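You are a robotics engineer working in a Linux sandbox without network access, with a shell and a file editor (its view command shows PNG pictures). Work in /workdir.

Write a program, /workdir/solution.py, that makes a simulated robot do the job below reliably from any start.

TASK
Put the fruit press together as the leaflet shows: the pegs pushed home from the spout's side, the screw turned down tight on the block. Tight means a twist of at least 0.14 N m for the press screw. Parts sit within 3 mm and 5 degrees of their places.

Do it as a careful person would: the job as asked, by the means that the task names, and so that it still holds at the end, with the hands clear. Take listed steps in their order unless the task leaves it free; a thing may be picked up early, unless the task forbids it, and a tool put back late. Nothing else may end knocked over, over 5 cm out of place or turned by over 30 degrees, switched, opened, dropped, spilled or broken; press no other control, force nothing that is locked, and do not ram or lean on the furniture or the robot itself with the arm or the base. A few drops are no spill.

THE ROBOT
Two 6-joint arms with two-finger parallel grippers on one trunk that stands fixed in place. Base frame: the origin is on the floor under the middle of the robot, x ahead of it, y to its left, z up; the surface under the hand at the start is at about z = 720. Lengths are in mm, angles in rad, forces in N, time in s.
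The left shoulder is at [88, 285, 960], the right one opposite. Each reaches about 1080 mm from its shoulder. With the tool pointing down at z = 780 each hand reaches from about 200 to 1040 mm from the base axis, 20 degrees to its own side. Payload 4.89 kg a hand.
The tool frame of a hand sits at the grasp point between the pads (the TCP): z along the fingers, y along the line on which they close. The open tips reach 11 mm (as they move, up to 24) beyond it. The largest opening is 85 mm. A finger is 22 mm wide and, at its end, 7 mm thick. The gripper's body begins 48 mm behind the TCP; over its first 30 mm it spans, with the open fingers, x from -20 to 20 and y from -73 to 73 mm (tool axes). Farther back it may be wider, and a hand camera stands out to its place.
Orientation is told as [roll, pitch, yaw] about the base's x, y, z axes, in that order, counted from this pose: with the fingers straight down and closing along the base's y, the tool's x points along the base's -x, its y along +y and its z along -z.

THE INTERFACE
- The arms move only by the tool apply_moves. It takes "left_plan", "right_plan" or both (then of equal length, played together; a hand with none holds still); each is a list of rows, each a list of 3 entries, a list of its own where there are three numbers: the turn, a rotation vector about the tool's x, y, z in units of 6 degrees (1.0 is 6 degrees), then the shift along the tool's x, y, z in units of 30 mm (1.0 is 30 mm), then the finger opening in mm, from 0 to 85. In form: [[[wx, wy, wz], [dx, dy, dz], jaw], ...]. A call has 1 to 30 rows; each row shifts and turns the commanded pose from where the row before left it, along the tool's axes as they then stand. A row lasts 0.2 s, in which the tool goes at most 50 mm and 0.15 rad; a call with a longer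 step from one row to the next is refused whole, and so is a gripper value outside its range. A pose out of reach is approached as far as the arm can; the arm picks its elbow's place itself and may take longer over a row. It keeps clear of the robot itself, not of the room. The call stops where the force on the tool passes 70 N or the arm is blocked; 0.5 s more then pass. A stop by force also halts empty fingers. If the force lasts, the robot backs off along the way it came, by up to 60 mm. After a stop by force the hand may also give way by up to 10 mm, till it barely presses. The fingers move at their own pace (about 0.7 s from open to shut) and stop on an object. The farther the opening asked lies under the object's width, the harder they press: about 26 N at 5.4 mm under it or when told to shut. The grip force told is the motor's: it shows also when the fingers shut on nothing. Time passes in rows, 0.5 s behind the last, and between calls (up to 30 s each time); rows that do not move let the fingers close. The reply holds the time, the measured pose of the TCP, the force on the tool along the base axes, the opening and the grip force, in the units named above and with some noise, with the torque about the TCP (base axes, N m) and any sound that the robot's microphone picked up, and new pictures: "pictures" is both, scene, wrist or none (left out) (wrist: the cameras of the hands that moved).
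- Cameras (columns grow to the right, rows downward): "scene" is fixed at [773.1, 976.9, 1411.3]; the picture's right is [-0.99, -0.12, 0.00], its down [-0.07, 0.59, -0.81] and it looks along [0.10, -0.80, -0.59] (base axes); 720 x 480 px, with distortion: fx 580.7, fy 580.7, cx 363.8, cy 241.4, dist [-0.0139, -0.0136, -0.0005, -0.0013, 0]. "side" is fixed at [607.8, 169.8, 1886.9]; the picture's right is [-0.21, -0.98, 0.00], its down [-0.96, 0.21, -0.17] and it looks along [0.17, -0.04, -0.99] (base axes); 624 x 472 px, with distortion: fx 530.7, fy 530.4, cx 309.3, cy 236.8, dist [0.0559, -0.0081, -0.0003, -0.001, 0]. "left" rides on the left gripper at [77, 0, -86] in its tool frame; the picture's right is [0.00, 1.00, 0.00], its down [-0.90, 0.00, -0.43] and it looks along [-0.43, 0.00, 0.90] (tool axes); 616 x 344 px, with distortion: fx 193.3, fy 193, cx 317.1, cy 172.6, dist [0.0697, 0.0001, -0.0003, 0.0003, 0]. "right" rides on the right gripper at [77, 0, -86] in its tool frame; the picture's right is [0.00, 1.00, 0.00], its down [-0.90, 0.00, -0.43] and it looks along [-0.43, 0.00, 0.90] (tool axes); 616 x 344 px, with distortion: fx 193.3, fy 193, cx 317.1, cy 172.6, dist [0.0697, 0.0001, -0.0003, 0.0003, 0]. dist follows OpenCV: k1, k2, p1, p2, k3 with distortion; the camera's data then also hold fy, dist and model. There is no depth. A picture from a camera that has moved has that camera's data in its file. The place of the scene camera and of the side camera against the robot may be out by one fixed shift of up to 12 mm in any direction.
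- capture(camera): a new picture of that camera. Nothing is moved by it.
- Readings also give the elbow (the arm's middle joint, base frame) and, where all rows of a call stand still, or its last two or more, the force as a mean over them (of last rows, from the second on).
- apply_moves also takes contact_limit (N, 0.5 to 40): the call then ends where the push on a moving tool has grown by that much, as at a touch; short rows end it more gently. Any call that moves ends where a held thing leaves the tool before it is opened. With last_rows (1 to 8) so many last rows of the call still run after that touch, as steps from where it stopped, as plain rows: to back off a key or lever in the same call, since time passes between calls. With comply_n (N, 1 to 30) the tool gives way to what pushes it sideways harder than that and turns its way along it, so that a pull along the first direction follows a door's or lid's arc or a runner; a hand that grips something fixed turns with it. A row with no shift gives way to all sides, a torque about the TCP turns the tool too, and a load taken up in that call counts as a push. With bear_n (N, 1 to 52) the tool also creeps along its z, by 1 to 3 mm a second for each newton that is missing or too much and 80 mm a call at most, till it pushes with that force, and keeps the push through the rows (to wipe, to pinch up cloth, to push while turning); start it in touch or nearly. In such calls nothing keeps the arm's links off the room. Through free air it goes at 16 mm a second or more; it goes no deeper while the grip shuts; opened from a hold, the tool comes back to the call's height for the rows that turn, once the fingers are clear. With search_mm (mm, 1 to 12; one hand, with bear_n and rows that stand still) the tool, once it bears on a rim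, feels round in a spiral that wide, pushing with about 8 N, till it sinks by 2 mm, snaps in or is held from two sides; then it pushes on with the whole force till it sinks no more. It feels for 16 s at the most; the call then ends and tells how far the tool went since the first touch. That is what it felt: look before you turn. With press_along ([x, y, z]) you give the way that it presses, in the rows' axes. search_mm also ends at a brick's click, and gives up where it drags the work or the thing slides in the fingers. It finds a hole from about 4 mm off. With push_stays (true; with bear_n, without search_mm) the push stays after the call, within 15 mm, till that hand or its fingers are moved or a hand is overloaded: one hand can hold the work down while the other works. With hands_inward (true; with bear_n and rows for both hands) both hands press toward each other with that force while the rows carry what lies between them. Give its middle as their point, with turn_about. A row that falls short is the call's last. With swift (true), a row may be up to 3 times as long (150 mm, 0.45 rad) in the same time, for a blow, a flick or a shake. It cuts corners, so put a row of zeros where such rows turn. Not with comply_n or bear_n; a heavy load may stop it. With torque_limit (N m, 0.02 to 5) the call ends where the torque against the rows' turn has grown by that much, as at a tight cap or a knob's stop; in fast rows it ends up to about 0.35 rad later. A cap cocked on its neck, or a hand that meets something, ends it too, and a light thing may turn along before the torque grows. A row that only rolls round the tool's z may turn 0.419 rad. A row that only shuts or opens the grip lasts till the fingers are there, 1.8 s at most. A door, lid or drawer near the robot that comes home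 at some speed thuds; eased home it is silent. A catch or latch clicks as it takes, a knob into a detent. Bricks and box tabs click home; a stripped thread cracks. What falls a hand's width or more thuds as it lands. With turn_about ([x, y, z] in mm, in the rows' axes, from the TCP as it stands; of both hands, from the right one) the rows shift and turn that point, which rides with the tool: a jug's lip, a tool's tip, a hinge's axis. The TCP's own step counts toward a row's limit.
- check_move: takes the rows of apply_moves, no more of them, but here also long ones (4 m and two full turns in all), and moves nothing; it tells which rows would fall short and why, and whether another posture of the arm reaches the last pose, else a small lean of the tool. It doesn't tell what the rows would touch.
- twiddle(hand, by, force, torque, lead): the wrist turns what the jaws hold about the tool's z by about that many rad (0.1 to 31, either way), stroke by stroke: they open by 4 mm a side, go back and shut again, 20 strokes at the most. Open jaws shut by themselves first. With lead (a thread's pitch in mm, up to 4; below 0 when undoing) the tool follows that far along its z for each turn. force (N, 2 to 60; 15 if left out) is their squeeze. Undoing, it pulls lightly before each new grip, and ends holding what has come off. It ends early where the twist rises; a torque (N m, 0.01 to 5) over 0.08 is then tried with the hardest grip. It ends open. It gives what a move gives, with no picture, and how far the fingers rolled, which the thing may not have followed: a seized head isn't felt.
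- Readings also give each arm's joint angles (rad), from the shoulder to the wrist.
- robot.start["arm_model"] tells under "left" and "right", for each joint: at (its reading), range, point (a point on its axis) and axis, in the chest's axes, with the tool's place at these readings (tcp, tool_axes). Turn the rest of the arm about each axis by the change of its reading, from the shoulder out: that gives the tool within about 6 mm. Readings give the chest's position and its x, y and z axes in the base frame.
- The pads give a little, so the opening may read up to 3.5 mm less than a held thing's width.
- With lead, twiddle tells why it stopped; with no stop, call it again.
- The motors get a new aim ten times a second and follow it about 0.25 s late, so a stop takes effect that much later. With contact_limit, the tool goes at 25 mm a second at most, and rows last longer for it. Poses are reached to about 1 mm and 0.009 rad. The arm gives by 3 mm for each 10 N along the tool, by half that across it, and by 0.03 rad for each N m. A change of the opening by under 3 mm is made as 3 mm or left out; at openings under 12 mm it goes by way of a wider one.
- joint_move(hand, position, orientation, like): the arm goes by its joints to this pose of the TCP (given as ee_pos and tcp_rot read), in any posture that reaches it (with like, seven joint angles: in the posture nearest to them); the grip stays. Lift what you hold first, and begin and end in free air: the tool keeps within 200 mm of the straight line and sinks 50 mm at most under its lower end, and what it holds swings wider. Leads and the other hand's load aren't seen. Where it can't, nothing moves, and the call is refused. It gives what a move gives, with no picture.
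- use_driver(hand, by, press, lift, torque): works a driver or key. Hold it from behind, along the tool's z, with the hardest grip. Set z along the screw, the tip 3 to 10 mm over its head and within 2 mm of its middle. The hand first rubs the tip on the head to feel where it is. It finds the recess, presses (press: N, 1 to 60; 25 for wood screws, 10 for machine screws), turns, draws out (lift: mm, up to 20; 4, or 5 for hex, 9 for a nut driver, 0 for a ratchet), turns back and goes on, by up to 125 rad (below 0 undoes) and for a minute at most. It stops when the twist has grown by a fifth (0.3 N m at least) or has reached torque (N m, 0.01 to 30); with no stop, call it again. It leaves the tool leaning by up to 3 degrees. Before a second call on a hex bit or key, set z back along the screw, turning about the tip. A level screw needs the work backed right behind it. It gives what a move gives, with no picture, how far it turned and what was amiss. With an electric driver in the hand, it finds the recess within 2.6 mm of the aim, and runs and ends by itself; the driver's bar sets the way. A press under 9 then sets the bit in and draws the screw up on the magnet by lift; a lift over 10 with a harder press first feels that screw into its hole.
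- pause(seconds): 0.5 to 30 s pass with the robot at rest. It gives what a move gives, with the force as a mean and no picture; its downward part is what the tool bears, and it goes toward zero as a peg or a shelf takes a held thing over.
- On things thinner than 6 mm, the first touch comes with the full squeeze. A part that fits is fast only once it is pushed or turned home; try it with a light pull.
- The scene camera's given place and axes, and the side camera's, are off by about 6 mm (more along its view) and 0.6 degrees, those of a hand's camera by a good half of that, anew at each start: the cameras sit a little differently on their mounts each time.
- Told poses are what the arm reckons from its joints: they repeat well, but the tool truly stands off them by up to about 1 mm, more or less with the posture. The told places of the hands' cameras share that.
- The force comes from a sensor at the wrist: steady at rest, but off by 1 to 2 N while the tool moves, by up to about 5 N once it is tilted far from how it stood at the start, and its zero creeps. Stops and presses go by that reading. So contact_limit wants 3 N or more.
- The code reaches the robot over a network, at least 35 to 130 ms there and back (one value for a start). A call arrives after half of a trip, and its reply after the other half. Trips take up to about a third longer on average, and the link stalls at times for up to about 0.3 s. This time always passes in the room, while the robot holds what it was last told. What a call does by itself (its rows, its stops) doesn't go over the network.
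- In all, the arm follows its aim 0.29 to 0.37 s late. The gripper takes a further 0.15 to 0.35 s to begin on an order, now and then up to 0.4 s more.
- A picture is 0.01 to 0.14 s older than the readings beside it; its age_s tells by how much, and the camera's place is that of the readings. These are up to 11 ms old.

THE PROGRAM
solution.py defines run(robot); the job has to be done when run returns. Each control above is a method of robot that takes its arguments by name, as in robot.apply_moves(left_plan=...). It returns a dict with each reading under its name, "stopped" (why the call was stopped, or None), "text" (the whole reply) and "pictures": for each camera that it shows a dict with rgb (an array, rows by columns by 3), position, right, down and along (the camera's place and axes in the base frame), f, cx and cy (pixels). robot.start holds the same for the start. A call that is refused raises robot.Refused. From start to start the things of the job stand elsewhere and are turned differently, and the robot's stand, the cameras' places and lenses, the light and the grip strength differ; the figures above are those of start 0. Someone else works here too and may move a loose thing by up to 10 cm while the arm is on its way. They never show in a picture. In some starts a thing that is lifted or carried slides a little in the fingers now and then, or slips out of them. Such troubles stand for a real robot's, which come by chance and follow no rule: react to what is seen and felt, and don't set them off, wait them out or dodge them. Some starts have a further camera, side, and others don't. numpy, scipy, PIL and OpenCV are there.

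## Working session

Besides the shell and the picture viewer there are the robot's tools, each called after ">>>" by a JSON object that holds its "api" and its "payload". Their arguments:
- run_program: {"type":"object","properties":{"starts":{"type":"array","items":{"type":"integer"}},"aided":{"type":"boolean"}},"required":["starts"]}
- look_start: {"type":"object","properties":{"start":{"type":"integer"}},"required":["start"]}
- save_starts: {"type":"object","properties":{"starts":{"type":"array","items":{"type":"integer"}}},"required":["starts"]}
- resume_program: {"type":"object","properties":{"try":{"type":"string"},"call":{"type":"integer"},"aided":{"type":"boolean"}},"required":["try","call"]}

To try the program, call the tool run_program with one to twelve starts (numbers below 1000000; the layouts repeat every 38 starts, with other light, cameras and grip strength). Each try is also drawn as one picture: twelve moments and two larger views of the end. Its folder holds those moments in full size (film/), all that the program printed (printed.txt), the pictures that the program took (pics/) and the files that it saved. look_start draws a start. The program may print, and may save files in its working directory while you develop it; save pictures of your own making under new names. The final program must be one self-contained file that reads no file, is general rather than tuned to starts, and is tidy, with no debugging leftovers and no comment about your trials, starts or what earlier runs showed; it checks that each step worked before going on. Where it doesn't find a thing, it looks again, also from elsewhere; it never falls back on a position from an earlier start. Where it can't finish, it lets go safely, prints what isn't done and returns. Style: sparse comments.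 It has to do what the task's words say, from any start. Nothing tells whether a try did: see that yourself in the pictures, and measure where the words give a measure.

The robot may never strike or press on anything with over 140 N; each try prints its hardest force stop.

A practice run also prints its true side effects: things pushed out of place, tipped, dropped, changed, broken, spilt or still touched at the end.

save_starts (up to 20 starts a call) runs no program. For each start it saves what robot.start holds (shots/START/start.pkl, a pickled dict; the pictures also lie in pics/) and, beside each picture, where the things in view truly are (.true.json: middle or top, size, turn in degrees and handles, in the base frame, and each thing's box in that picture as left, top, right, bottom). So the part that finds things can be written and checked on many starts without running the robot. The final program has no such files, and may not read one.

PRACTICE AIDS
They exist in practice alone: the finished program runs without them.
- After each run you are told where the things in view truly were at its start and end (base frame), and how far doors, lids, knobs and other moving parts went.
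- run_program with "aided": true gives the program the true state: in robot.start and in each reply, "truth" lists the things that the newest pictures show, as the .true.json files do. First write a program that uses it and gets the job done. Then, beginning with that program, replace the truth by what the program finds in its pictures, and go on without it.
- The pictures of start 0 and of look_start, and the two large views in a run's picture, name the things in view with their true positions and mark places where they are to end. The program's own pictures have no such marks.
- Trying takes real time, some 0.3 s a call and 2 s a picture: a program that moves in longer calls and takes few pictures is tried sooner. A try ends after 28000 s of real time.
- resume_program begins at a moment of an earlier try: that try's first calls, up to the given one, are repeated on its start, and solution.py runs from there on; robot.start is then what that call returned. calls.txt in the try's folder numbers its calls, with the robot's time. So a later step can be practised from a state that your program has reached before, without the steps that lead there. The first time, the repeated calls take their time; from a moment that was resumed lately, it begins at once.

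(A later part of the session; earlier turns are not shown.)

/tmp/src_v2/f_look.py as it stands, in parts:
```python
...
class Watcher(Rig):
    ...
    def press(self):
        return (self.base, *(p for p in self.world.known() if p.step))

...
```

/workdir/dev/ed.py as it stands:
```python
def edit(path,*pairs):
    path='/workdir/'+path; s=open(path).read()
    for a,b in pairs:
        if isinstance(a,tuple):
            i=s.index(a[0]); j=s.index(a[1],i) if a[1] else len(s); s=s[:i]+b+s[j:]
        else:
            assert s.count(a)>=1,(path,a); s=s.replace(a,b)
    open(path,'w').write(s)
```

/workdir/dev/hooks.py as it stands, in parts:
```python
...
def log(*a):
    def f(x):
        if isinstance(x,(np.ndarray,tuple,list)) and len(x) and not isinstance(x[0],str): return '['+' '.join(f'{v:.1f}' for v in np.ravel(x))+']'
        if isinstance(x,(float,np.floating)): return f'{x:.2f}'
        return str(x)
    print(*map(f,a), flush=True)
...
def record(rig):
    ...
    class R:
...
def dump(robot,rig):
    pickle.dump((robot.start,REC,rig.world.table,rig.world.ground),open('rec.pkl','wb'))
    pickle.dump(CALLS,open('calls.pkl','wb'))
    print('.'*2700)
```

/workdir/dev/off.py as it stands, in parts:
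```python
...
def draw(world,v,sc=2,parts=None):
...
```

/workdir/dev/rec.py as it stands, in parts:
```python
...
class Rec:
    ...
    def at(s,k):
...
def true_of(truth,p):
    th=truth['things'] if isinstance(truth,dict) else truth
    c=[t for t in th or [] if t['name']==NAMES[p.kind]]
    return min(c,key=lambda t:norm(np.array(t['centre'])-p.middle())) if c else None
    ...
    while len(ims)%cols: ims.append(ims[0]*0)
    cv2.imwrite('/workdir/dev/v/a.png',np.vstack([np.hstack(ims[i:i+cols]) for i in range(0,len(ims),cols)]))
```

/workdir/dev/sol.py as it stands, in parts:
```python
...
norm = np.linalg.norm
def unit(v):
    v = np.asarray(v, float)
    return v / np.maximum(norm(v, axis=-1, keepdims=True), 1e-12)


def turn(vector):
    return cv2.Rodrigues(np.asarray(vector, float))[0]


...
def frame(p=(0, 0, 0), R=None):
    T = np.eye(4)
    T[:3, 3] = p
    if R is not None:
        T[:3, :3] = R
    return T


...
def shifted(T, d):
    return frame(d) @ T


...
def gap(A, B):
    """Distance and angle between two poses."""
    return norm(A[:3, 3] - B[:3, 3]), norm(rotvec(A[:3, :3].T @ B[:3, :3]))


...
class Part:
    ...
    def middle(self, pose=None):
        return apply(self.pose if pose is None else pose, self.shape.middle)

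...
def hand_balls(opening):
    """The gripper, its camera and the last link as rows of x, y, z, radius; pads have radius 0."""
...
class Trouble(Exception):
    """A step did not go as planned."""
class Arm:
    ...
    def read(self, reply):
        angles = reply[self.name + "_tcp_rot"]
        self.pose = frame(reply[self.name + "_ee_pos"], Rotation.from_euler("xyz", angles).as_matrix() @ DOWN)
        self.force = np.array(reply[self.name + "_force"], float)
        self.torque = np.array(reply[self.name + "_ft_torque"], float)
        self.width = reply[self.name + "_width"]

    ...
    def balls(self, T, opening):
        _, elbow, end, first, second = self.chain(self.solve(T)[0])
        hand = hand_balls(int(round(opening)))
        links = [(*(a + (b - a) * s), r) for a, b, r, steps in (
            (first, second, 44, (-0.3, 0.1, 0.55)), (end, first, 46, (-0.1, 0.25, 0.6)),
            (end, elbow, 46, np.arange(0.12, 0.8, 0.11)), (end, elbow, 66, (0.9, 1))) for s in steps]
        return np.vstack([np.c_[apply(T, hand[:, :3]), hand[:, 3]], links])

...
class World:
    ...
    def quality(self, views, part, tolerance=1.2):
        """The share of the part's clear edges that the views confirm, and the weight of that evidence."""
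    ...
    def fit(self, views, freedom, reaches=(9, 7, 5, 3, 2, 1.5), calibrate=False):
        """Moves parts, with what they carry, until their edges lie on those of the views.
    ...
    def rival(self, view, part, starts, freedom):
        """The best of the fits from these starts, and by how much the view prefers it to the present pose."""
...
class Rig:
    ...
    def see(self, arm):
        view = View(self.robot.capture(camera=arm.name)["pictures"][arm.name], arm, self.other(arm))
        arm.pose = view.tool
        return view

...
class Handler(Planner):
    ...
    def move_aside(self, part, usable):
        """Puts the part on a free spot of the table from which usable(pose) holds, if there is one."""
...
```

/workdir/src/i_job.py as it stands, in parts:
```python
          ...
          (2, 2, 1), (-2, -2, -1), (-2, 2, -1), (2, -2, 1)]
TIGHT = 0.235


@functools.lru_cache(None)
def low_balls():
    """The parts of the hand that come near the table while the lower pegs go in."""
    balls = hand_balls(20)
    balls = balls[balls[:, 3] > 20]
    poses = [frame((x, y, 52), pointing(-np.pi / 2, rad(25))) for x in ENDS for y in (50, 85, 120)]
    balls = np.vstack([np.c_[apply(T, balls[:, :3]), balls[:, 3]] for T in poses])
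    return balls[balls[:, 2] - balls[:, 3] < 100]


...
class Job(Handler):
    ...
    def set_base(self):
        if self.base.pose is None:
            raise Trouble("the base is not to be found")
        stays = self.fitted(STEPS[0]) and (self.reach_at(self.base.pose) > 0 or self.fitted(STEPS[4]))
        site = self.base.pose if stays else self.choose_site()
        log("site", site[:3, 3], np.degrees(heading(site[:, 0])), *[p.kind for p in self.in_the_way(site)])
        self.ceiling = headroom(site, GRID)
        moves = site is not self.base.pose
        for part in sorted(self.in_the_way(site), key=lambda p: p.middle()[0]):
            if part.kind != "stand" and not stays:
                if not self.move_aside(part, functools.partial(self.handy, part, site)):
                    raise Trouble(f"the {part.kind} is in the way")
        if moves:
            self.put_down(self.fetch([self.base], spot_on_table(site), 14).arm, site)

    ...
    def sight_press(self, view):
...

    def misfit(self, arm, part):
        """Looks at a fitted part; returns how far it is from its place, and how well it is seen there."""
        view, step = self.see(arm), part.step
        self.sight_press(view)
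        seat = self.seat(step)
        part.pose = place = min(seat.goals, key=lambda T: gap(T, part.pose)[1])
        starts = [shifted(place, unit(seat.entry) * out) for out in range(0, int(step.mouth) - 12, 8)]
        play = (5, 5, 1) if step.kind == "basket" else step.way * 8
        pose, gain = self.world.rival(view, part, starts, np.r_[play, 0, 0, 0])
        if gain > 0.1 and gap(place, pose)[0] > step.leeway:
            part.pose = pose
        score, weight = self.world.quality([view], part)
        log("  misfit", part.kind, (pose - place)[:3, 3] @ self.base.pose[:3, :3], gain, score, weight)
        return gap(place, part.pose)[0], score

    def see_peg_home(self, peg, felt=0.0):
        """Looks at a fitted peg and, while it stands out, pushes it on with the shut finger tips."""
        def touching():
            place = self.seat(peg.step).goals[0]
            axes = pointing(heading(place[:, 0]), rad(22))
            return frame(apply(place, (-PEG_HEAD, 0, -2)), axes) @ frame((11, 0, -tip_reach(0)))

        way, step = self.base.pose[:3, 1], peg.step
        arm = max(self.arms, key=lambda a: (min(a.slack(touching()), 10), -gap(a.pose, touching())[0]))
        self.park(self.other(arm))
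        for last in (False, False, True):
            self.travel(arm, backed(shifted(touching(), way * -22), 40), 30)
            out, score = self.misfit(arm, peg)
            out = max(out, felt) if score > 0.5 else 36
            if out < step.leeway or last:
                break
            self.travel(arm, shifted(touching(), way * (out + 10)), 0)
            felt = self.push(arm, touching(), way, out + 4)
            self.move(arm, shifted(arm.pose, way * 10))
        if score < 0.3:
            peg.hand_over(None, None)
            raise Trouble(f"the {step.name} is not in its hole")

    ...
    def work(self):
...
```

```bash
cd /workdir/dev && python3 - <<'E'
from ed import edit
edit('src/i_job.py',
("    balls = hand_balls(20)\n    balls = balls[balls[:, 3] > 20]\n","    balls = hand_balls(30)\n    balls = balls[balls[:, 3] > 10]\n"),
('''            if part.kind != "stand" and not stays:
                if not self.move_aside(part, functools.partial(self.handy, part, site)):
                    raise Trouble(f"the {part.kind} is in the way")
''','''            if part.kind != "stand" and not self.move_aside(part, functools.partial(self.handy, part, site)) and moves:
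                raise Trouble(f"the {part.kind} is in the way")
'''))
E
cd .. && dev/build.sh dev/hooks.py dev/run1.py && cd dev && (OMP_NUM_THREADS=1 python3 t_plan.py $(seq 0 2 37) > /tmp/p0.txt 2>&1 & OMP_NUM_THREADS=1 python3 t_plan.py $(seq 1 2 37) > /tmp/p1.txt 2>&1; wait; sort -n /tmp/p0.txt /tmp/p1.txt | awk '$2!="OK" || NF>12 || /:[lr](-|1?[0-9]\/)/')
cat > run2.py <<'E'
class Short(Job):
    n=0
    def push(self,arm,home,way,mouth):
        if arm.held and arm.held.kind=='peg':
            self.n+=1; d=(20,6,18,0,0,0,0,0,0,0,0,0,0,0,0,0,0,0,0,0,0,0,0)[self.n-1]
            if d: 
                left=super().push(arm,shifted(home,way*(d+4)),way,mouth-d-4); return left+d+4 if self.n!=2 or left>0 else 0
        return super().push(arm,home,way,mouth)
def run(robot):
    rig=Short(robot); record(rig)
    try: rig.work()
    finally: dump(robot,rig)
E
cd ..; dev/build.sh dev/hooks.py dev/run2.py
```

```text
2 OK  [690  80  90] 16s 1263 17 peg:l41/0* peg:l41/0* base:l37/30* post:l42/0* post:l45/0* peg:l40/15* scre:r28/0*
6 OK  [705 -60  60] 17s 1187 15 peg:r41/0* bloc:r48/0* peg:l41/0* base:l46/0* scre:r46/15*
13 OK  [ 750 -100  105] 15s 1309 16 peg:l41/0* peg:l33/0* base:r48/0* post:l44/15* post:l44/15* beam:l-4/45*
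21 OK  [ 705 -120   60] 18s 1129 16 bloc:r48/0* peg:l40/0* peg:l36/0* peg:l41/0* base:r44/15* scre:r20/10*
23 OK  [ 705 -100   60] 15s 961 14 peg:l40/0* peg:l34/0* peg:l35/15* base:l48/0*
24 OK  [705  60  60] 15s 1077 15 peg:l41/0* peg:l41/0* peg:r41/0* base:l46/0* peg:r37/0*
30 OK  [ 720 -100   60] 16s 1050 16 peg:r41/0* peg:l35/15* peg:l41/0* base:r46/0* peg:r40/0* scre:r28/10*
31 OK  [690 180  90] 17s 1160 15 peg:l39/15* post:l46/0* base:r46/15* post:l32/0* scre:r26/18*
32 OK  [795 180 105] 14s 1046 15 peg:r40/15* post:l46/0* post:l46/0* base:l43/15* scre:r27/0*
33 OK  [705 120  60] 15s 1025 15 peg:l41/0* peg:l41/0* peg:l41/0* base:l48/0* peg:r24/0*
35 OK  [690  80  90] 17s 1153 15 peg:l41/0* peg:r41/0* peg:r39/0* base:l48/0* post:l38/0*
```

>>> {"api": "run_program", "payload": {"starts": [42,51,59], "aided": true}}

```text
start 42: the program ran to its end; ended at 979 s after 756 calls; force stops 0; side effects: none; picture: runs/013_start42/film.png
truly, at the start (base frame, mm): press base middle [843.0, 88.0, 764.0], turned 67.0 degrees; press post middle [785.0, 292.0, 738.0], turned -91.0 degrees; press post middle [784.0, 359.0, 738.0], turned -93.0 degrees; press peg middle [639.0, 174.0, 728.0], turned -96.0 degrees; press peg middle [636.0, 131.0, 728.0], turned -94.0 degrees; press peg middle [632.0, 67.0, 728.0], turned -101.0 degrees; press peg middle [656.0, -22.0, 728.0], turned -79.0 degrees; slatted basket middle [938.0, -150.0, 760.0], turned 36.0 degrees; pressing block middle [943.0, -287.0, 743.0], turned -136.0 degrees; press beam middle [875.0, 445.0, 739.0], turned -174.0 degrees; press screw middle [591.0, -146.0, 737.0], turned -113.0 degrees; screw block middle [740.0, -240.0, 740.0], turned -90.0 degrees
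truly, at the end (base frame, mm): press base middle [792.0, 79.0, 764.0], turned -90.0 degrees; press post middle [794.0, 171.0, 853.0], turned -90.0 degrees; press post middle [794.0, -13.0, 853.0], turned -90.0 degrees; press peg middle [780.0, -13.0, 944.0], turned -90.0 degrees; press peg middle [780.0, 170.0, 944.0], turned -88.0 degrees; press peg middle [779.0, 171.0, 754.0], turned -89.0 degrees; press peg middle [781.0, -13.0, 754.0], turned -89.0 degrees; slatted basket middle [794.0, 79.0, 827.0], turned 45.0 degrees; pressing block middle [795.0, 79.0, 865.0], turned -109.0 degrees; press beam middle [794.0, 79.0, 929.0], turned 90.0 degrees; press screw middle [794.0, 79.0, 948.0], turned -144.0 degrees
........................................................................................................................................................................................................................................................................................................................................................................................................................................................................................................................................................................................................................................................................................................................................................................................................................................................................................................................................................................................................................................................................................................................................................................................................................................................................................................................................................................................................................................................................................................................................................................................................................................................................................................................................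...........................................................................................................................................................................................................................................................................................................................................................................................................................................................................................................................................................................................................................................................................................................................................................................................................................................................

start 51: the program ran to its end; ended at 2609 s after 1417 calls; force stops 0; side effects: none; picture: runs/013_start51/film.png
truly, at the start (base frame, mm): press base middle [836.0, -106.0, 764.0], turned -54.0 degrees; press post middle [916.0, 51.0, 738.0], turned -137.0 degrees; press post middle [950.0, 135.0, 738.0], turned -139.0 degrees; press peg middle [762.0, 144.0, 728.0], turned -136.0 degrees; press peg middle [725.0, 64.0, 728.0], turned -136.0 degrees; press peg middle [739.0, 107.0, 728.0], turned -127.0 degrees; press peg middle [678.0, 33.0, 728.0], turned -140.0 degrees; slatted basket middle [628.0, -430.0, 760.0], turned -70.0 degrees; pressing block middle [727.0, -361.0, 743.0], turned 116.0 degrees; press beam middle [1072.0, 292.0, 739.0], turned 48.0 degrees; press screw middle [605.0, -157.0, 737.0], turned -32.0 degrees; screw block middle [530.0, -233.0, 740.0], turned -135.0 degrees
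truly, at the end (base frame, mm): press base middle [748.0, -100.0, 764.0], turned -75.0 degrees; press post middle [774.0, -188.0, 853.0], turned -75.0 degrees; press post middle [726.0, -11.0, 853.0], turned -75.0 degrees; press peg middle [760.0, -192.0, 944.0], turned -74.0 degrees; press peg middle [713.0, -14.0, 944.0], turned -74.0 degrees; press peg middle [760.0, -191.0, 754.0], turned -75.0 degrees; press peg middle [712.0, -15.0, 754.0], turned -74.0 degrees; slatted basket middle [749.0, -99.0, 827.0], turned -43.0 degrees; pressing block middle [749.0, -99.0, 865.0], turned 142.0 degrees; press beam middle [750.0, -99.0, 929.0], turned -75.0 degrees; press screw middle [750.0, -99.0, 948.0], turned -158.0 degrees; screw block middle [530.0, -233.0, 740.0], turned -135.0 degrees
............................................................................................................................................................................................................................................................................................................................................................................................................................................................................................................................................................................................................................................................................................................................................................................................................................................................................................................................................................................................................................................................................................................................................................................................................................................................................................................................................................................................................................................................................................................................................................................................................................................................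.......................................................................................................................................................................................................................................................................................................................................................................................................................................................................................................................................................................................................................................................................................................................................................................................................................................................................................................................................

start 59: the program ran to its end; ended at 1029 s after 750 calls; force stops 0; side effects: none; picture: runs/013_start59/film.png
truly, at the start (base frame, mm): press base middle [937.0, -17.0, 764.0], turned 101.0 degrees; press post middle [826.0, 184.0, 738.0], turned -89.0 degrees; press post middle [863.0, 240.0, 738.0], turned -85.0 degrees; press peg middle [736.0, 94.0, 728.0], turned -62.0 degrees; press peg middle [758.0, 39.0, 728.0], turned -90.0 degrees; press peg middle [769.0, -18.0, 728.0], turned -121.0 degrees; press peg middle [748.0, -85.0, 728.0], turned -110.0 degrees; slatted basket middle [829.0, -225.0, 760.0], turned -163.0 degrees; pressing block middle [700.0, -218.0, 743.0], turned -46.0 degrees; press beam middle [817.0, 381.0, 739.0], turned 156.0 degrees; press screw middle [885.0, -364.0, 737.0], turned -101.0 degrees; screw block middle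 [835.0, -351.0, 740.0], turned -99.0 degrees
truly, at the end (base frame, mm): press base middle [748.0, -79.0, 764.0], turned -120.0 degrees; press post middle [796.0, 0.0, 853.0], turned -121.0 degrees; press post middle [703.0, -160.0, 853.0], turned -120.0 degrees; press peg middle [691.0, -152.0, 754.0], turned -121.0 degrees; press peg middle [784.0, 7.0, 754.0], turned -119.0 degrees; press peg middle [784.0, 6.0, 944.0], turned -121.0 degrees; press peg middle [691.0, -153.0, 944.0], turned -120.0 degrees; slatted basket middle [749.0, -80.0, 827.0], turned -155.0 degrees; pressing block middle [750.0, -80.0, 865.0], turned -30.0 degrees; press beam middle [749.0, -80.0, 929.0], turned 60.0 degrees; press screw middle [749.0, -80.0, 948.0], turned -156.0 degrees
................................................................................................................................................................................................................................................................................................................................................................................................................................................................................................................................................................................................................................................................................................................................................................................................................................................................................................................................................................................................................................................................................................................................................................................................................................................................................................................................................................................................................................................................................................................................................................................................................................................................................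...................................................................................................................................................................................................................................................................................................................................................................................................................................................................................................................................................................................................................................................................................................................................................................................................................................................................................................................
```

```bash
cd /workdir; cat > dev/brief.py <<'E'
import sys,re,glob
for d in sorted(glob.glob(f'/workdir/runs/{sys.argv[1]}*')):
    out=[]; t=0
    for l in open(d+'/printed.txt'):
        for m in re.finditer(r'#(\d+)@(\d+)',l): k,t=m[1],int(m[2])
        l=re.sub(r'\s*#\d+@\d+','',l); l=re.sub(r' TRUE \[.*?\] tilt \S+ \S+','',l).strip(); w=l.split()
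        if not w: continue
        if w[0]=='take': out.append(f'{w[1]}{w[2][0].upper()}'+(f'({w[3][:-3]})' if float(w[3])<20 else ''))
        elif w[0]=='down': out[-1]+='*'+('' if 4<float(w[1])<8.5 else f'[down {w[1]}]')
        elif w[0]=='push':
            if float(w[2])>2.2: out.append(f'<{float(w[2]):.0f}>')
        elif w[0]=='in' and w[1]=='hand':
            m=re.findall(r'\[(.*?)\]',l); v=[float(x) for x in m[0].split()]; a=[float(x) for x in m[1].split()]
            if max(map(abs,v))>1.8 or max(map(abs,a))>2: out.append(f'slid#{k}[{m[0]};{a[1]}]')
        elif w[0]=='misfit':
            m=re.search(r'\[(.*?)\] (\S+) (\S+)',l); v=[float(x) for x in m[1].split()]
            if (float(m[2])>0.1 and max(map(abs,v))>2.2) or (w[1]=='peg' and float(m[3])<0.55): out.append(f'misfit#{k}[{m[1]}]g{m[2]}q{m[3]}')
        elif w[0]=='confirm':
            if float(w[4])<0.55 or float(w[2])>4: out.append(f'conf#{k}:{w[1]},{w[2]},q{w[4]}')
        elif w[0]=='detect':
            if t>75 or (float(w[2])<0.62): out.append(f'det:{w[1]},{w[2]}')
        elif w[0]=='turn': last=w[4]; lastsp=w[2]
        elif w[0]=='Setback:': out.append(f'\n   !!{t}s #{k} {l[9:]}!!')
        elif w[0] in('SOUND','slip','Not','Traceback') or (w[0]=='stop:' and 'changed by' not in l): out.append('{'+l[:110]+'}')
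        elif w[0]=='site': out.append('site'+l[4:])
        elif w[0]=='knob': pass
        elif w[0]=='The': out.append(f'DONE {t}s torque {last} spare {lastsp}')
        elif 'Error' in l: out.append(l)
    print(d.split('/')[-1],' '.join(out))
E
python3 dev/brief.py 013
```

```text
013_start42 site [795.0 80.0 720.8] 90.00 baseL slid#15[-1.9 -0.6 1.4;-0.0]* postL conf#18:post,10.28,q0.02 
   !!124s #18 the post is not where it was!! conf#32:post,3.18,q0.12 det:post,0.96 site [793.7 79.1 720.8] 90.09 post postL* postL postL pegL misfit#54[-0.0 22.8 0.0]g0.22q0.69 <14> misfit#55[-0.0 17.5 0.0]g0.26q0.70 misfit#56[-0.0 2.3 0.0]g0.27q0.76 pegR misfit#61[0.0 7.0 0.0]g0.36q0.87 basketR blockR slid#69[-0.1 -0.1 -0.9;-2.6] <3> beamL pegL misfit#84[-0.0 20.4 0.0]g0.28q0.77 pegL screwR misfit#99[0.0 1.9 0.0]g0.12q0.46 misfit#100[0.0 1.6 0.0]g0.16q0.50 misfit#101[-0.0 2.3 0.0]g0.20q0.63 misfit#102[-0.0 2.3 0.0]g0.30q0.66 misfit#103[-0.0 2.3 0.0]g0.28q0.72 DONE 974s torque 0.250 spare 2.01
013_start51 det:peg,0.55 det:peg,0.55 site [750.0 -100.0 719.8] 105.00 peg peg pegR* pegL* baseR slid#23[-0.0 1.2 2.0;-0.5]* postL* postL postL* postL pegL misfit#48[-0.0 23.1 0.0]g0.17q0.69 <16> misfit#49[-0.0 18.3 0.0]g0.25q0.75 misfit#50[-0.0 2.5 0.0]g0.32q0.51 pegR misfit#55[-0.0 6.8 0.0]g0.29q0.70 misfit#56[-0.0 2.0 0.0]g0.34q0.36 misfit#57[-0.0 1.6 0.0]g0.11q0.43 basketR blockR beamL(-13)* beamL pegL misfit#81[0.0 19.6 0.0]g0.23q0.82 misfit#82[0.0 1.0 0.0]g0.00q0.54 pegL screwR misfit#96[-0.0 1.6 0.0]g0.25q0.50 misfit#97[0.0 2.5 0.0]g0.20q0.30 misfit#98[0.0 2.6 0.0]g0.21q0.26 misfit#99[0.0 2.4 0.0]g0.15q0.23 
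   !!1237s #99 the lower peg is not in its hole!! det:peg,0.55 det:peg,0.58 site [749.9 -99.6 719.5] 105.00 pegL conf#128:peg,4.14,q0.28 
   !!1384s #128 the peg is not where it was!! conf#142:peg,3.97,q0.28 det:peg,0.55 det:peg,0.55 det:peg,0.55 site [749.8 -99.6 719.5] 105.03 
   !!1581s #170 the lower peg is not to be found!! det:peg,0.55 det:peg,0.55 det:peg,0.55 site [749.7 -99.6 719.5] 105.03 
   !!1784s #212 the lower peg is not to be found!! det:peg,0.55 det:peg,0.55 det:peg,0.55 site [749.7 -99.5 719.5] 104.99 
   !!1988s #254 the lower peg is not to be found!! det:peg,0.55 det:peg,0.55 det:peg,0.55 site [749.7 -99.5 719.5] 105.04 
   !!2192s #296 the lower peg is not to be found!! det:peg,0.55 det:peg,0.55 det:peg,0.55 site [749.8 -99.6 719.5] 105.02 
   !!2395s #338 the lower peg is not to be found!! det:peg,0.55 det:peg,0.55 det:peg,0.55 site [749.8 -99.5 719.5] 104.97 
   !!2598s #380 the lower peg is not to be found!! {Not done: lower peg}
013_start59 det:post,0.55 det:basket,0.55 det:stand,0.55 det:peg,0.55 site [750.0 -80.0 720.6] 60.00 block peg peg peg blockR* pegL* pegL* pegL* baseR* postL <33> postL pegL misfit#51[0.0 21.4 0.0]g0.23q0.71 misfit#52[-0.0 1.8 0.0]g0.21q0.42 misfit#53[0.0 1.3 0.0]g0.00q0.54 pegR misfit#58[-0.0 6.4 0.0]g0.32q0.80 basketR blockR beamL pegL misfit#79[0.0 19.7 0.0]g0.23q0.73 pegR screwR* screwR misfit#98[-0.0 1.0 0.0]g0.00q0.54 DONE 1020s torque 0.250 spare 2.09
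```

```bash
cd /workdir/dev; cat > fz.py <<'E'
from rec import *
# fz.py scale box cols run:k ...
sc=float(sys.argv[1]); x0,y0,x1,y1=map(int,sys.argv[2].split(',')); cols=int(sys.argv[3]); ims=[]; cur=None
for a in sys.argv[4:]:
    s,k=a.split(':'); k=int(k)
    if s!=cur: r=None; r=Rec(s.replace('_','_start')); cur=s
    v=r.at(k)
    raw=cv2.resize(r.R[k]['pic']['rgb'][:,:,::-1],None,fx=sc,fy=sc,interpolation=cv2.INTER_CUBIC)[int(y0*sc):int(y1*sc),int(x0*sc):int(x1*sc)].copy()
    im=draw(r.w,v,sc)[int(y0*sc):int(y1*sc),int(x0*sc):int(x1*sc)].copy()
    cv2.putText(im,a,(3,16),0,0.6,(0,255,255),2); ims.append(np.clip(np.vstack([raw,im])*1.3,0,255).astype(np.uint8))
while len(ims)%cols: ims.append(ims[0]*0)
cv2.imwrite('/workdir/dev/v/a.png',np.vstack([np.hstack(ims[i:i+cols]) for i in range(0,len(ims),cols)]))
E
OMP_NUM_THREADS=1 python3 fz.py 4 280,125,355,235 5 013_51:94 013_51:97 013_51:56 013_42:101 013_42:99
```

```text
(no output)
```

View /workdir/dev/v/a.png

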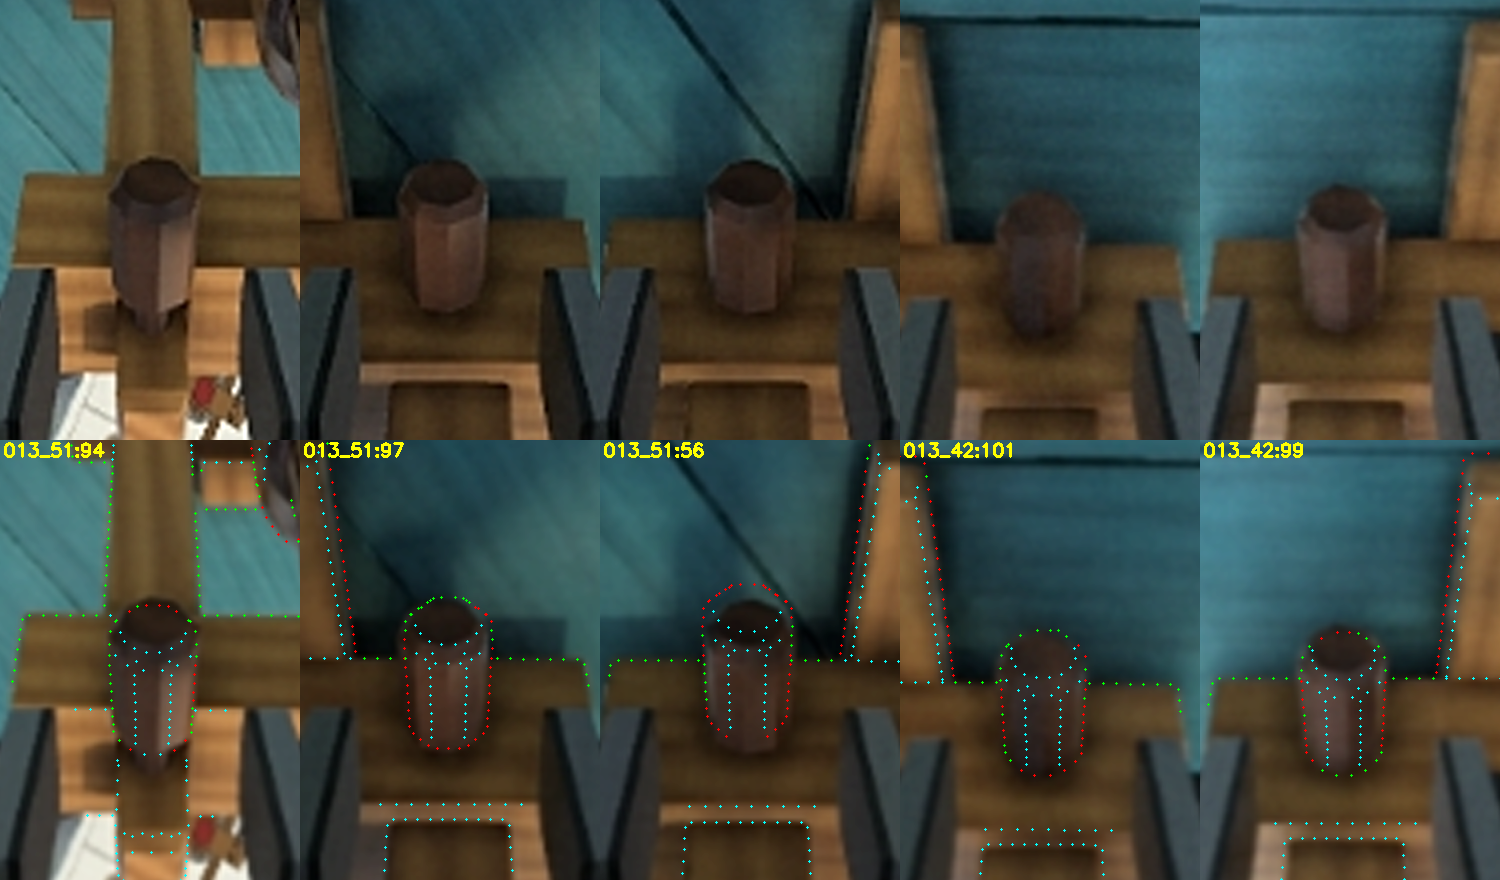

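```bash
cd /workdir/dev && python3 - <<'E'
from ed import edit
edit('src/i_job.py',
(("    def misfit(","    def see_peg_home("),'''    def misfit(self, arm, part):
        """Looks at a fitted part; returns how far it is from its place, and how well it is seen there."""
        view, step = self.see(arm), part.step
        self.sight_press(view)
        seat = self.seat(step)
        sag, play, error = LOOSENESS[step.kind]
        part.pose = min(seat.goals, key=lambda T: gap(T, part.pose)[1]) @ sag
        self.world.fit([view], {part: play}, (4, 3, 2, 1.5))
        place = part.pose
        starts = [shifted(place, unit(seat.entry) * out) for out in range(0, int(step.mouth) - 12, 7)]
        pose, gain = self.world.rival(view, part, starts, play + error)
        if gain > 0.1 and gap(place, pose)[0] > step.leeway:
            part.pose = pose
        score, weight = self.world.quality([view], part)
        log("  misfit", part.kind, (pose - place)[:3, 3] @ self.base.pose[:3, :3], gain, score, weight)
        return gap(place, part.pose)[0], score

'''),
("TIGHT = 0.235\n",'''TIGHT = 0.235
# How a fitted part sags, the play that it has in its seat, and the ways in which it may have missed its place.
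LOOSENESS = collections.defaultdict(
    lambda: (np.eye(4), np.zeros(6), np.array([0, 0, 8, 0, 0, 0.0])),
    basket=(np.eye(4), np.zeros(6), np.array([5, 5, 1, 0, 0, 0.0])),
    peg=(frame(Z * -0.6, turn(Y * -0.042)), np.array([0.6, 0, 0, 0, 0, 2.5]), np.array([0, 8, 0, 0, 0, 0.0])))
'''))
E
cat > t_misfit.py <<'E'
from rec import *
import re
for run in sys.argv[2:]:
    r=Rec(run)
    ks=[int(m[1]) for m in re.finditer(r'#(\d+)@\d+\s+(?:press[^\n]*\n\s+)?misfit '+sys.argv[1],open(f'/workdir/runs/{run}/printed.txt').read())]
    for k in ks:
        v=r.at(k); c=[p for p in r.w.parts if p.step and p.kind==sys.argv[1]]; p=min(c,key=lambda p:norm(p.middle()-r.arm.pose[:3,3]))
        r.rig.see=lambda a:v; out=[]; sol.log=lambda *a:out.append(a)
        try: d,q=r.rig.misfit(r.arm,p)
        except Trouble as t: print(run,k,p.kind,t); continue
        t=true_of(r.truth,p); place=min(r.rig.seat(p.step).goals,key=lambda T:gap(T,p.pose)[1])
        true=(t['centre']-p.middle(place))@r.rig.base.pose[:3,:3] if t else np.zeros(3)*np.nan
        o=out[-1]; print(run[:3]+run[9:],k,p.step.name[:2],f'true {true[1]:.0f} est {o[2][1]:.1f} g{o[3]:.2f} q{o[4]:.2f}'+(f' -> {d:.1f}' if d else ''),end=' | ')
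    print()
    del r
E
cd ..; dev/build.sh dev/hooks.py dev/run1.py && cd dev && OMP_NUM_THREADS=1 python3 t_misfit.py peg 012_start{0,4,7,9,13,21} 013_start{42,51,59}
```

```text
0120 40 lo true -1 est -0.6 g0.00 q0.84 -> 0.0 | 0120 57 lo true -1 est -0.3 g0.00 q0.95 -> 0.0 | 0120 100 up true 6 est 5.6 g0.40 q0.87 -> 5.6 | 0120 109 up true 18 est 19.2 g0.45 q0.90 -> 19.2 | 
0124 34 lo true -1 est -0.5 g0.00 q0.75 -> 0.0 | 0124 81 up true -1 est -1.6 g0.23 q0.61 -> 0.0 | 0124 87 up true 0 est 4.0 g0.00 q0.80 -> 0.0 | 
0127 79 lo true -1 est -0.7 g0.00 q0.70 -> 0.0 | 0127 84 lo true -1 est -0.9 g0.00 q0.82 | 0127 108 up true -1 est 4.5 g0.13 q0.43 -> 4.5 | 0127 121 up true 11 est 10.7 g0.48 q0.79 -> 10.7 | 
0129 84 lo true -1 est -0.6 g0.00 q0.77 -> 0.0 | 0129 91 lo true -1 est -0.4 g0.00 q0.80 -> 0.0 | 0129 151 up true -1 est -2.3 g0.45 q0.87 -> 2.3 | 0129 156 up true -1 est -2.1 g0.48 q0.61 -> 0.0 | 
01213 54 lo true 24 est 27.6 g0.17 q0.72 -> 27.6 | 01213 59 lo true 1 est -0.6 g0.00 q0.75 -> 0.0 | 01213 85 up true -1 est -1.9 g0.45 q0.60 -> 0.0 | 01213 130 up true -0 est -1.7 g0.18 q0.90 -> 0.0 | 
01221 51 lo true 0 est -0.2 g0.00 q0.73 -> 0.0 | 01221 69 lo true 1 est -0.8 g0.00 q0.76 -> 0.0 | 01221 130 up true 9 est 8.1 g0.46 q0.80 -> 8.1 | 01221 187 up true -0 est -1.7 g0.41 q0.66 -> 0.0 | 
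01342 54 lo true 19 est 21.3 g0.31 q0.71 -> 21.3 | 01342 55 lo true 15 est 16.0 g0.29 q0.72 -> 16.0 | 01342 56 lo true 1 est 0.3 g0.00 q0.79 -> 0.0 | 01342 61 lo true 5 est 5.3 g0.30 q0.89 -> 5.3 | 01342 62 lo true 0 est 0.0 g0.00 q0.87 -> 0.0 | 01342 84 up true 19 est 18.7 g0.41 q0.82 -> 18.7 | 01342 85 up true -1 est -1.2 g0.00 q0.85 -> 0.0 | 01342 90 up true -1 est -1.5 g0.00 q0.87 -> 0.0 | 01342 97 up true 0 est -0.4 g0.00 q0.95 -> 0.0 | 01342 98 up true -0 est -1.2 g0.00 q0.94 -> 0.0 | 01342 99 lo true 0 est 0.0 g0.00 q0.68 -> 0.0 | 01342 100 lo true -1 est -0.2 g0.00 q0.68 -> 0.0 | 01342 101 lo true 1 est 0.5 g0.00 q0.67 -> 0.0 | 01342 102 lo true 0 est 0.4 g0.00 q0.77 -> 0.0 | 01342 103 lo true 1 est 0.3 g0.00 q0.74 -> 0.0 | 
01351 48 lo true 19 est 21.7 g0.32 q0.71 -> 21.7 | 01351 49 lo true 16 est 16.8 g0.36 q0.77 -> 16.8 | 01351 50 lo true 0 est 0.3 g0.00 q0.58 -> 0.0 | 01351 55 lo true 5 est 5.0 g0.34 q0.63 -> 5.0 | 01351 56 lo true 0 est 0.4 g0.00 q0.55 | 01351 57 lo true 0 est -0.0 g0.00 q0.55 | 01351 81 up true 17 est 17.9 g0.37 q0.88 -> 17.9 | 01351 82 up true -1 est -1.1 g0.00 q0.94 -> 0.0 | 01351 87 up true -1 est -1.5 g0.00 q0.85 -> 0.0 | 01351 94 up true -1 est -0.7 g0.00 q0.84 -> 0.0 | 01351 95 up true -1 est -1.4 g0.00 q0.72 -> 0.0 | 01351 96 lo true -0 est -0.1 g0.00 q0.65 -> 0.0 | 01351 97 lo true 0 est 0.4 g0.00 q0.55 -> 0.0 | 01351 98 lo true 0 est 0.1 g0.00 q0.57 -> 0.0 | 01351 99 lo true 0 est 0.2 g0.00 q0.55 -> 0.0 | 
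01359 51 lo true 17 est 20.1 g0.29 q0.71 -> 20.1 | 01359 52 lo true -1 est -0.0 g0.00 q0.63 -> 0.0 | 01359 53 lo true -1 est -0.4 g0.00 q0.63 -> 0.0 | 01359 58 lo true 5 est 4.8 g0.37 q0.79 -> 4.8 | 01359 59 lo true -0 est -0.7 g0.00 q0.80 -> 0.0 | 01359 79 up true 17 est 17.9 g0.33 q0.85 -> 17.9 | 01359 80 up true -3 est -1.5 g0.00 q0.65 -> 0.0 | 01359 85 up true -1 est -1.2 g0.00 q0.83 -> 0.0 | 01359 96 up true -1 est -0.6 g0.00 q0.78 -> 0.0 | 01359 97 up true -1 est -0.9 g0.00 q0.83 -> 0.0 | 01359 98 lo true -0 est -0.5 g0.00 q0.83 -> 0.0 | 01359 99 lo true -1 est -0.2 g0.00 q0.81 -> 0.0 | 
```

```bash
cd /workdir; ls; wc -l src/*; cat dev/build.sh; cat dev/hooks.py; cat dev/run1.py; ls runs | tail -20
```

```text
__pycache__
dev
pics
runs
shots
solution.py
src
start0
  198 src/a_geom.py
  153 src/b_shapes.py
  101 src/c_arm.py
  361 src/d_vision.py
  187 src/e_motion.py
   76 src/f_look.py
  130 src/g_plan.py
  119 src/h_hands.py
  378 src/i_job.py
 1703 total
#!/bin/bash
# usage: build.sh [extra dev files...]
cd /workdir; cat src/[a-z]_*.py > dev/sol.py; cat dev/sol.py "$@" > solution.py; python3 -m py_compile solution.py


import pickle, time
CLOCK=[0]
def log(*a):
    def f(x):
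        if isinstance(x,(np.ndarray,tuple,list)) and len(x) and not isinstance(x[0],str): return '['+' '.join(f'{v:.1f}' for v in np.ravel(x))+']'
        if isinstance(x,(float,np.floating)): return f'{x:.2f}'
        return str(x)
    print(*map(f,a), flush=True)
REC=[]; CALLS=[]
NAMES={'base':'press base','beam':'press beam','post':'press post','peg':'press peg','basket':'slatted basket','block':'pressing block','stand':'screw block','screw':'press screw'}
def record(rig):
    robot=rig.robot
    class R:
        def __getattr__(s,k):
            f=getattr(robot,k)
            if k not in ('apply_moves','pause'): return f
            def g(**kw):
                r=f(**kw); CALLS.append({k:v for k,v in r.items() if k not in('pictures','text','truth')}); CLOCK[0]=r['t']
                snd=[l for l in r['text'].split('\n') if 'sound' in l or 'thud' in l or 'crack' in l]
                if snd: log('SOUND',r['t'],*snd)
                return r
            return g
        def capture(s,camera):
            r=robot.capture(camera=camera); w=rig.world
            REC.append(dict(cam=camera,pic=r['pictures'][camera],arms={a.name:(a.pose,a.width,a.correction) for a in rig.arms},z=w.z,t=CLOCK[0],
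                parts=[(p.pose,getattr(p.carrier,'name',None),p.local,p.step and STEPS.index(p.step)+1,getattr(p.carrier,'held_grip',None)) for p in w.parts],truth=r.get('truth')))
            print(f'  #{len(REC)-1}@{CLOCK[0]:.0f}',end='')
            arm=rig.left if camera=='left' else rig.right; T=r.get('truth'); p=arm.held
            if T and p:
                c=[t for t in (T['things'] if isinstance(T,dict) else T) if t['name']==NAMES[p.kind]]
                P=arm.pose@arm.held_grip
                if c:
                    t=min(c,key=lambda t:norm(np.array(t['centre'])-p.middle(P))); ax=P[2,0 if p.kind=='peg' else 2]
                    print(' TRUE',np.round((t['centre']-p.middle(P))@arm.pose[:3,:3]).astype(int),'tilt',t.get('tilt'),round(np.degrees(np.arccos(np.clip(ax,-1,1)))),end='')
            return r
    rig.robot=R()
def dump(robot,rig):
    pickle.dump((robot.start,REC,rig.world.table,rig.world.ground),open('rec.pkl','wb'))
    pickle.dump(CALLS,open('calls.pkl','wb'))
    print('.'*2700)
def run(robot):
    rig=Job(robot); record(rig)
    try: rig.work()
    finally: dump(robot,rig)
011_start6
011_start7
012_start0
012_start13
012_start21
012_start4
012_start7
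012_start9
013_start42
013_start51
013_start59
h011_start5
h011_start6
h011_start7
h012_start0
h012_start13
h012_start21
h012_start4
h012_start7
h012_start9
```

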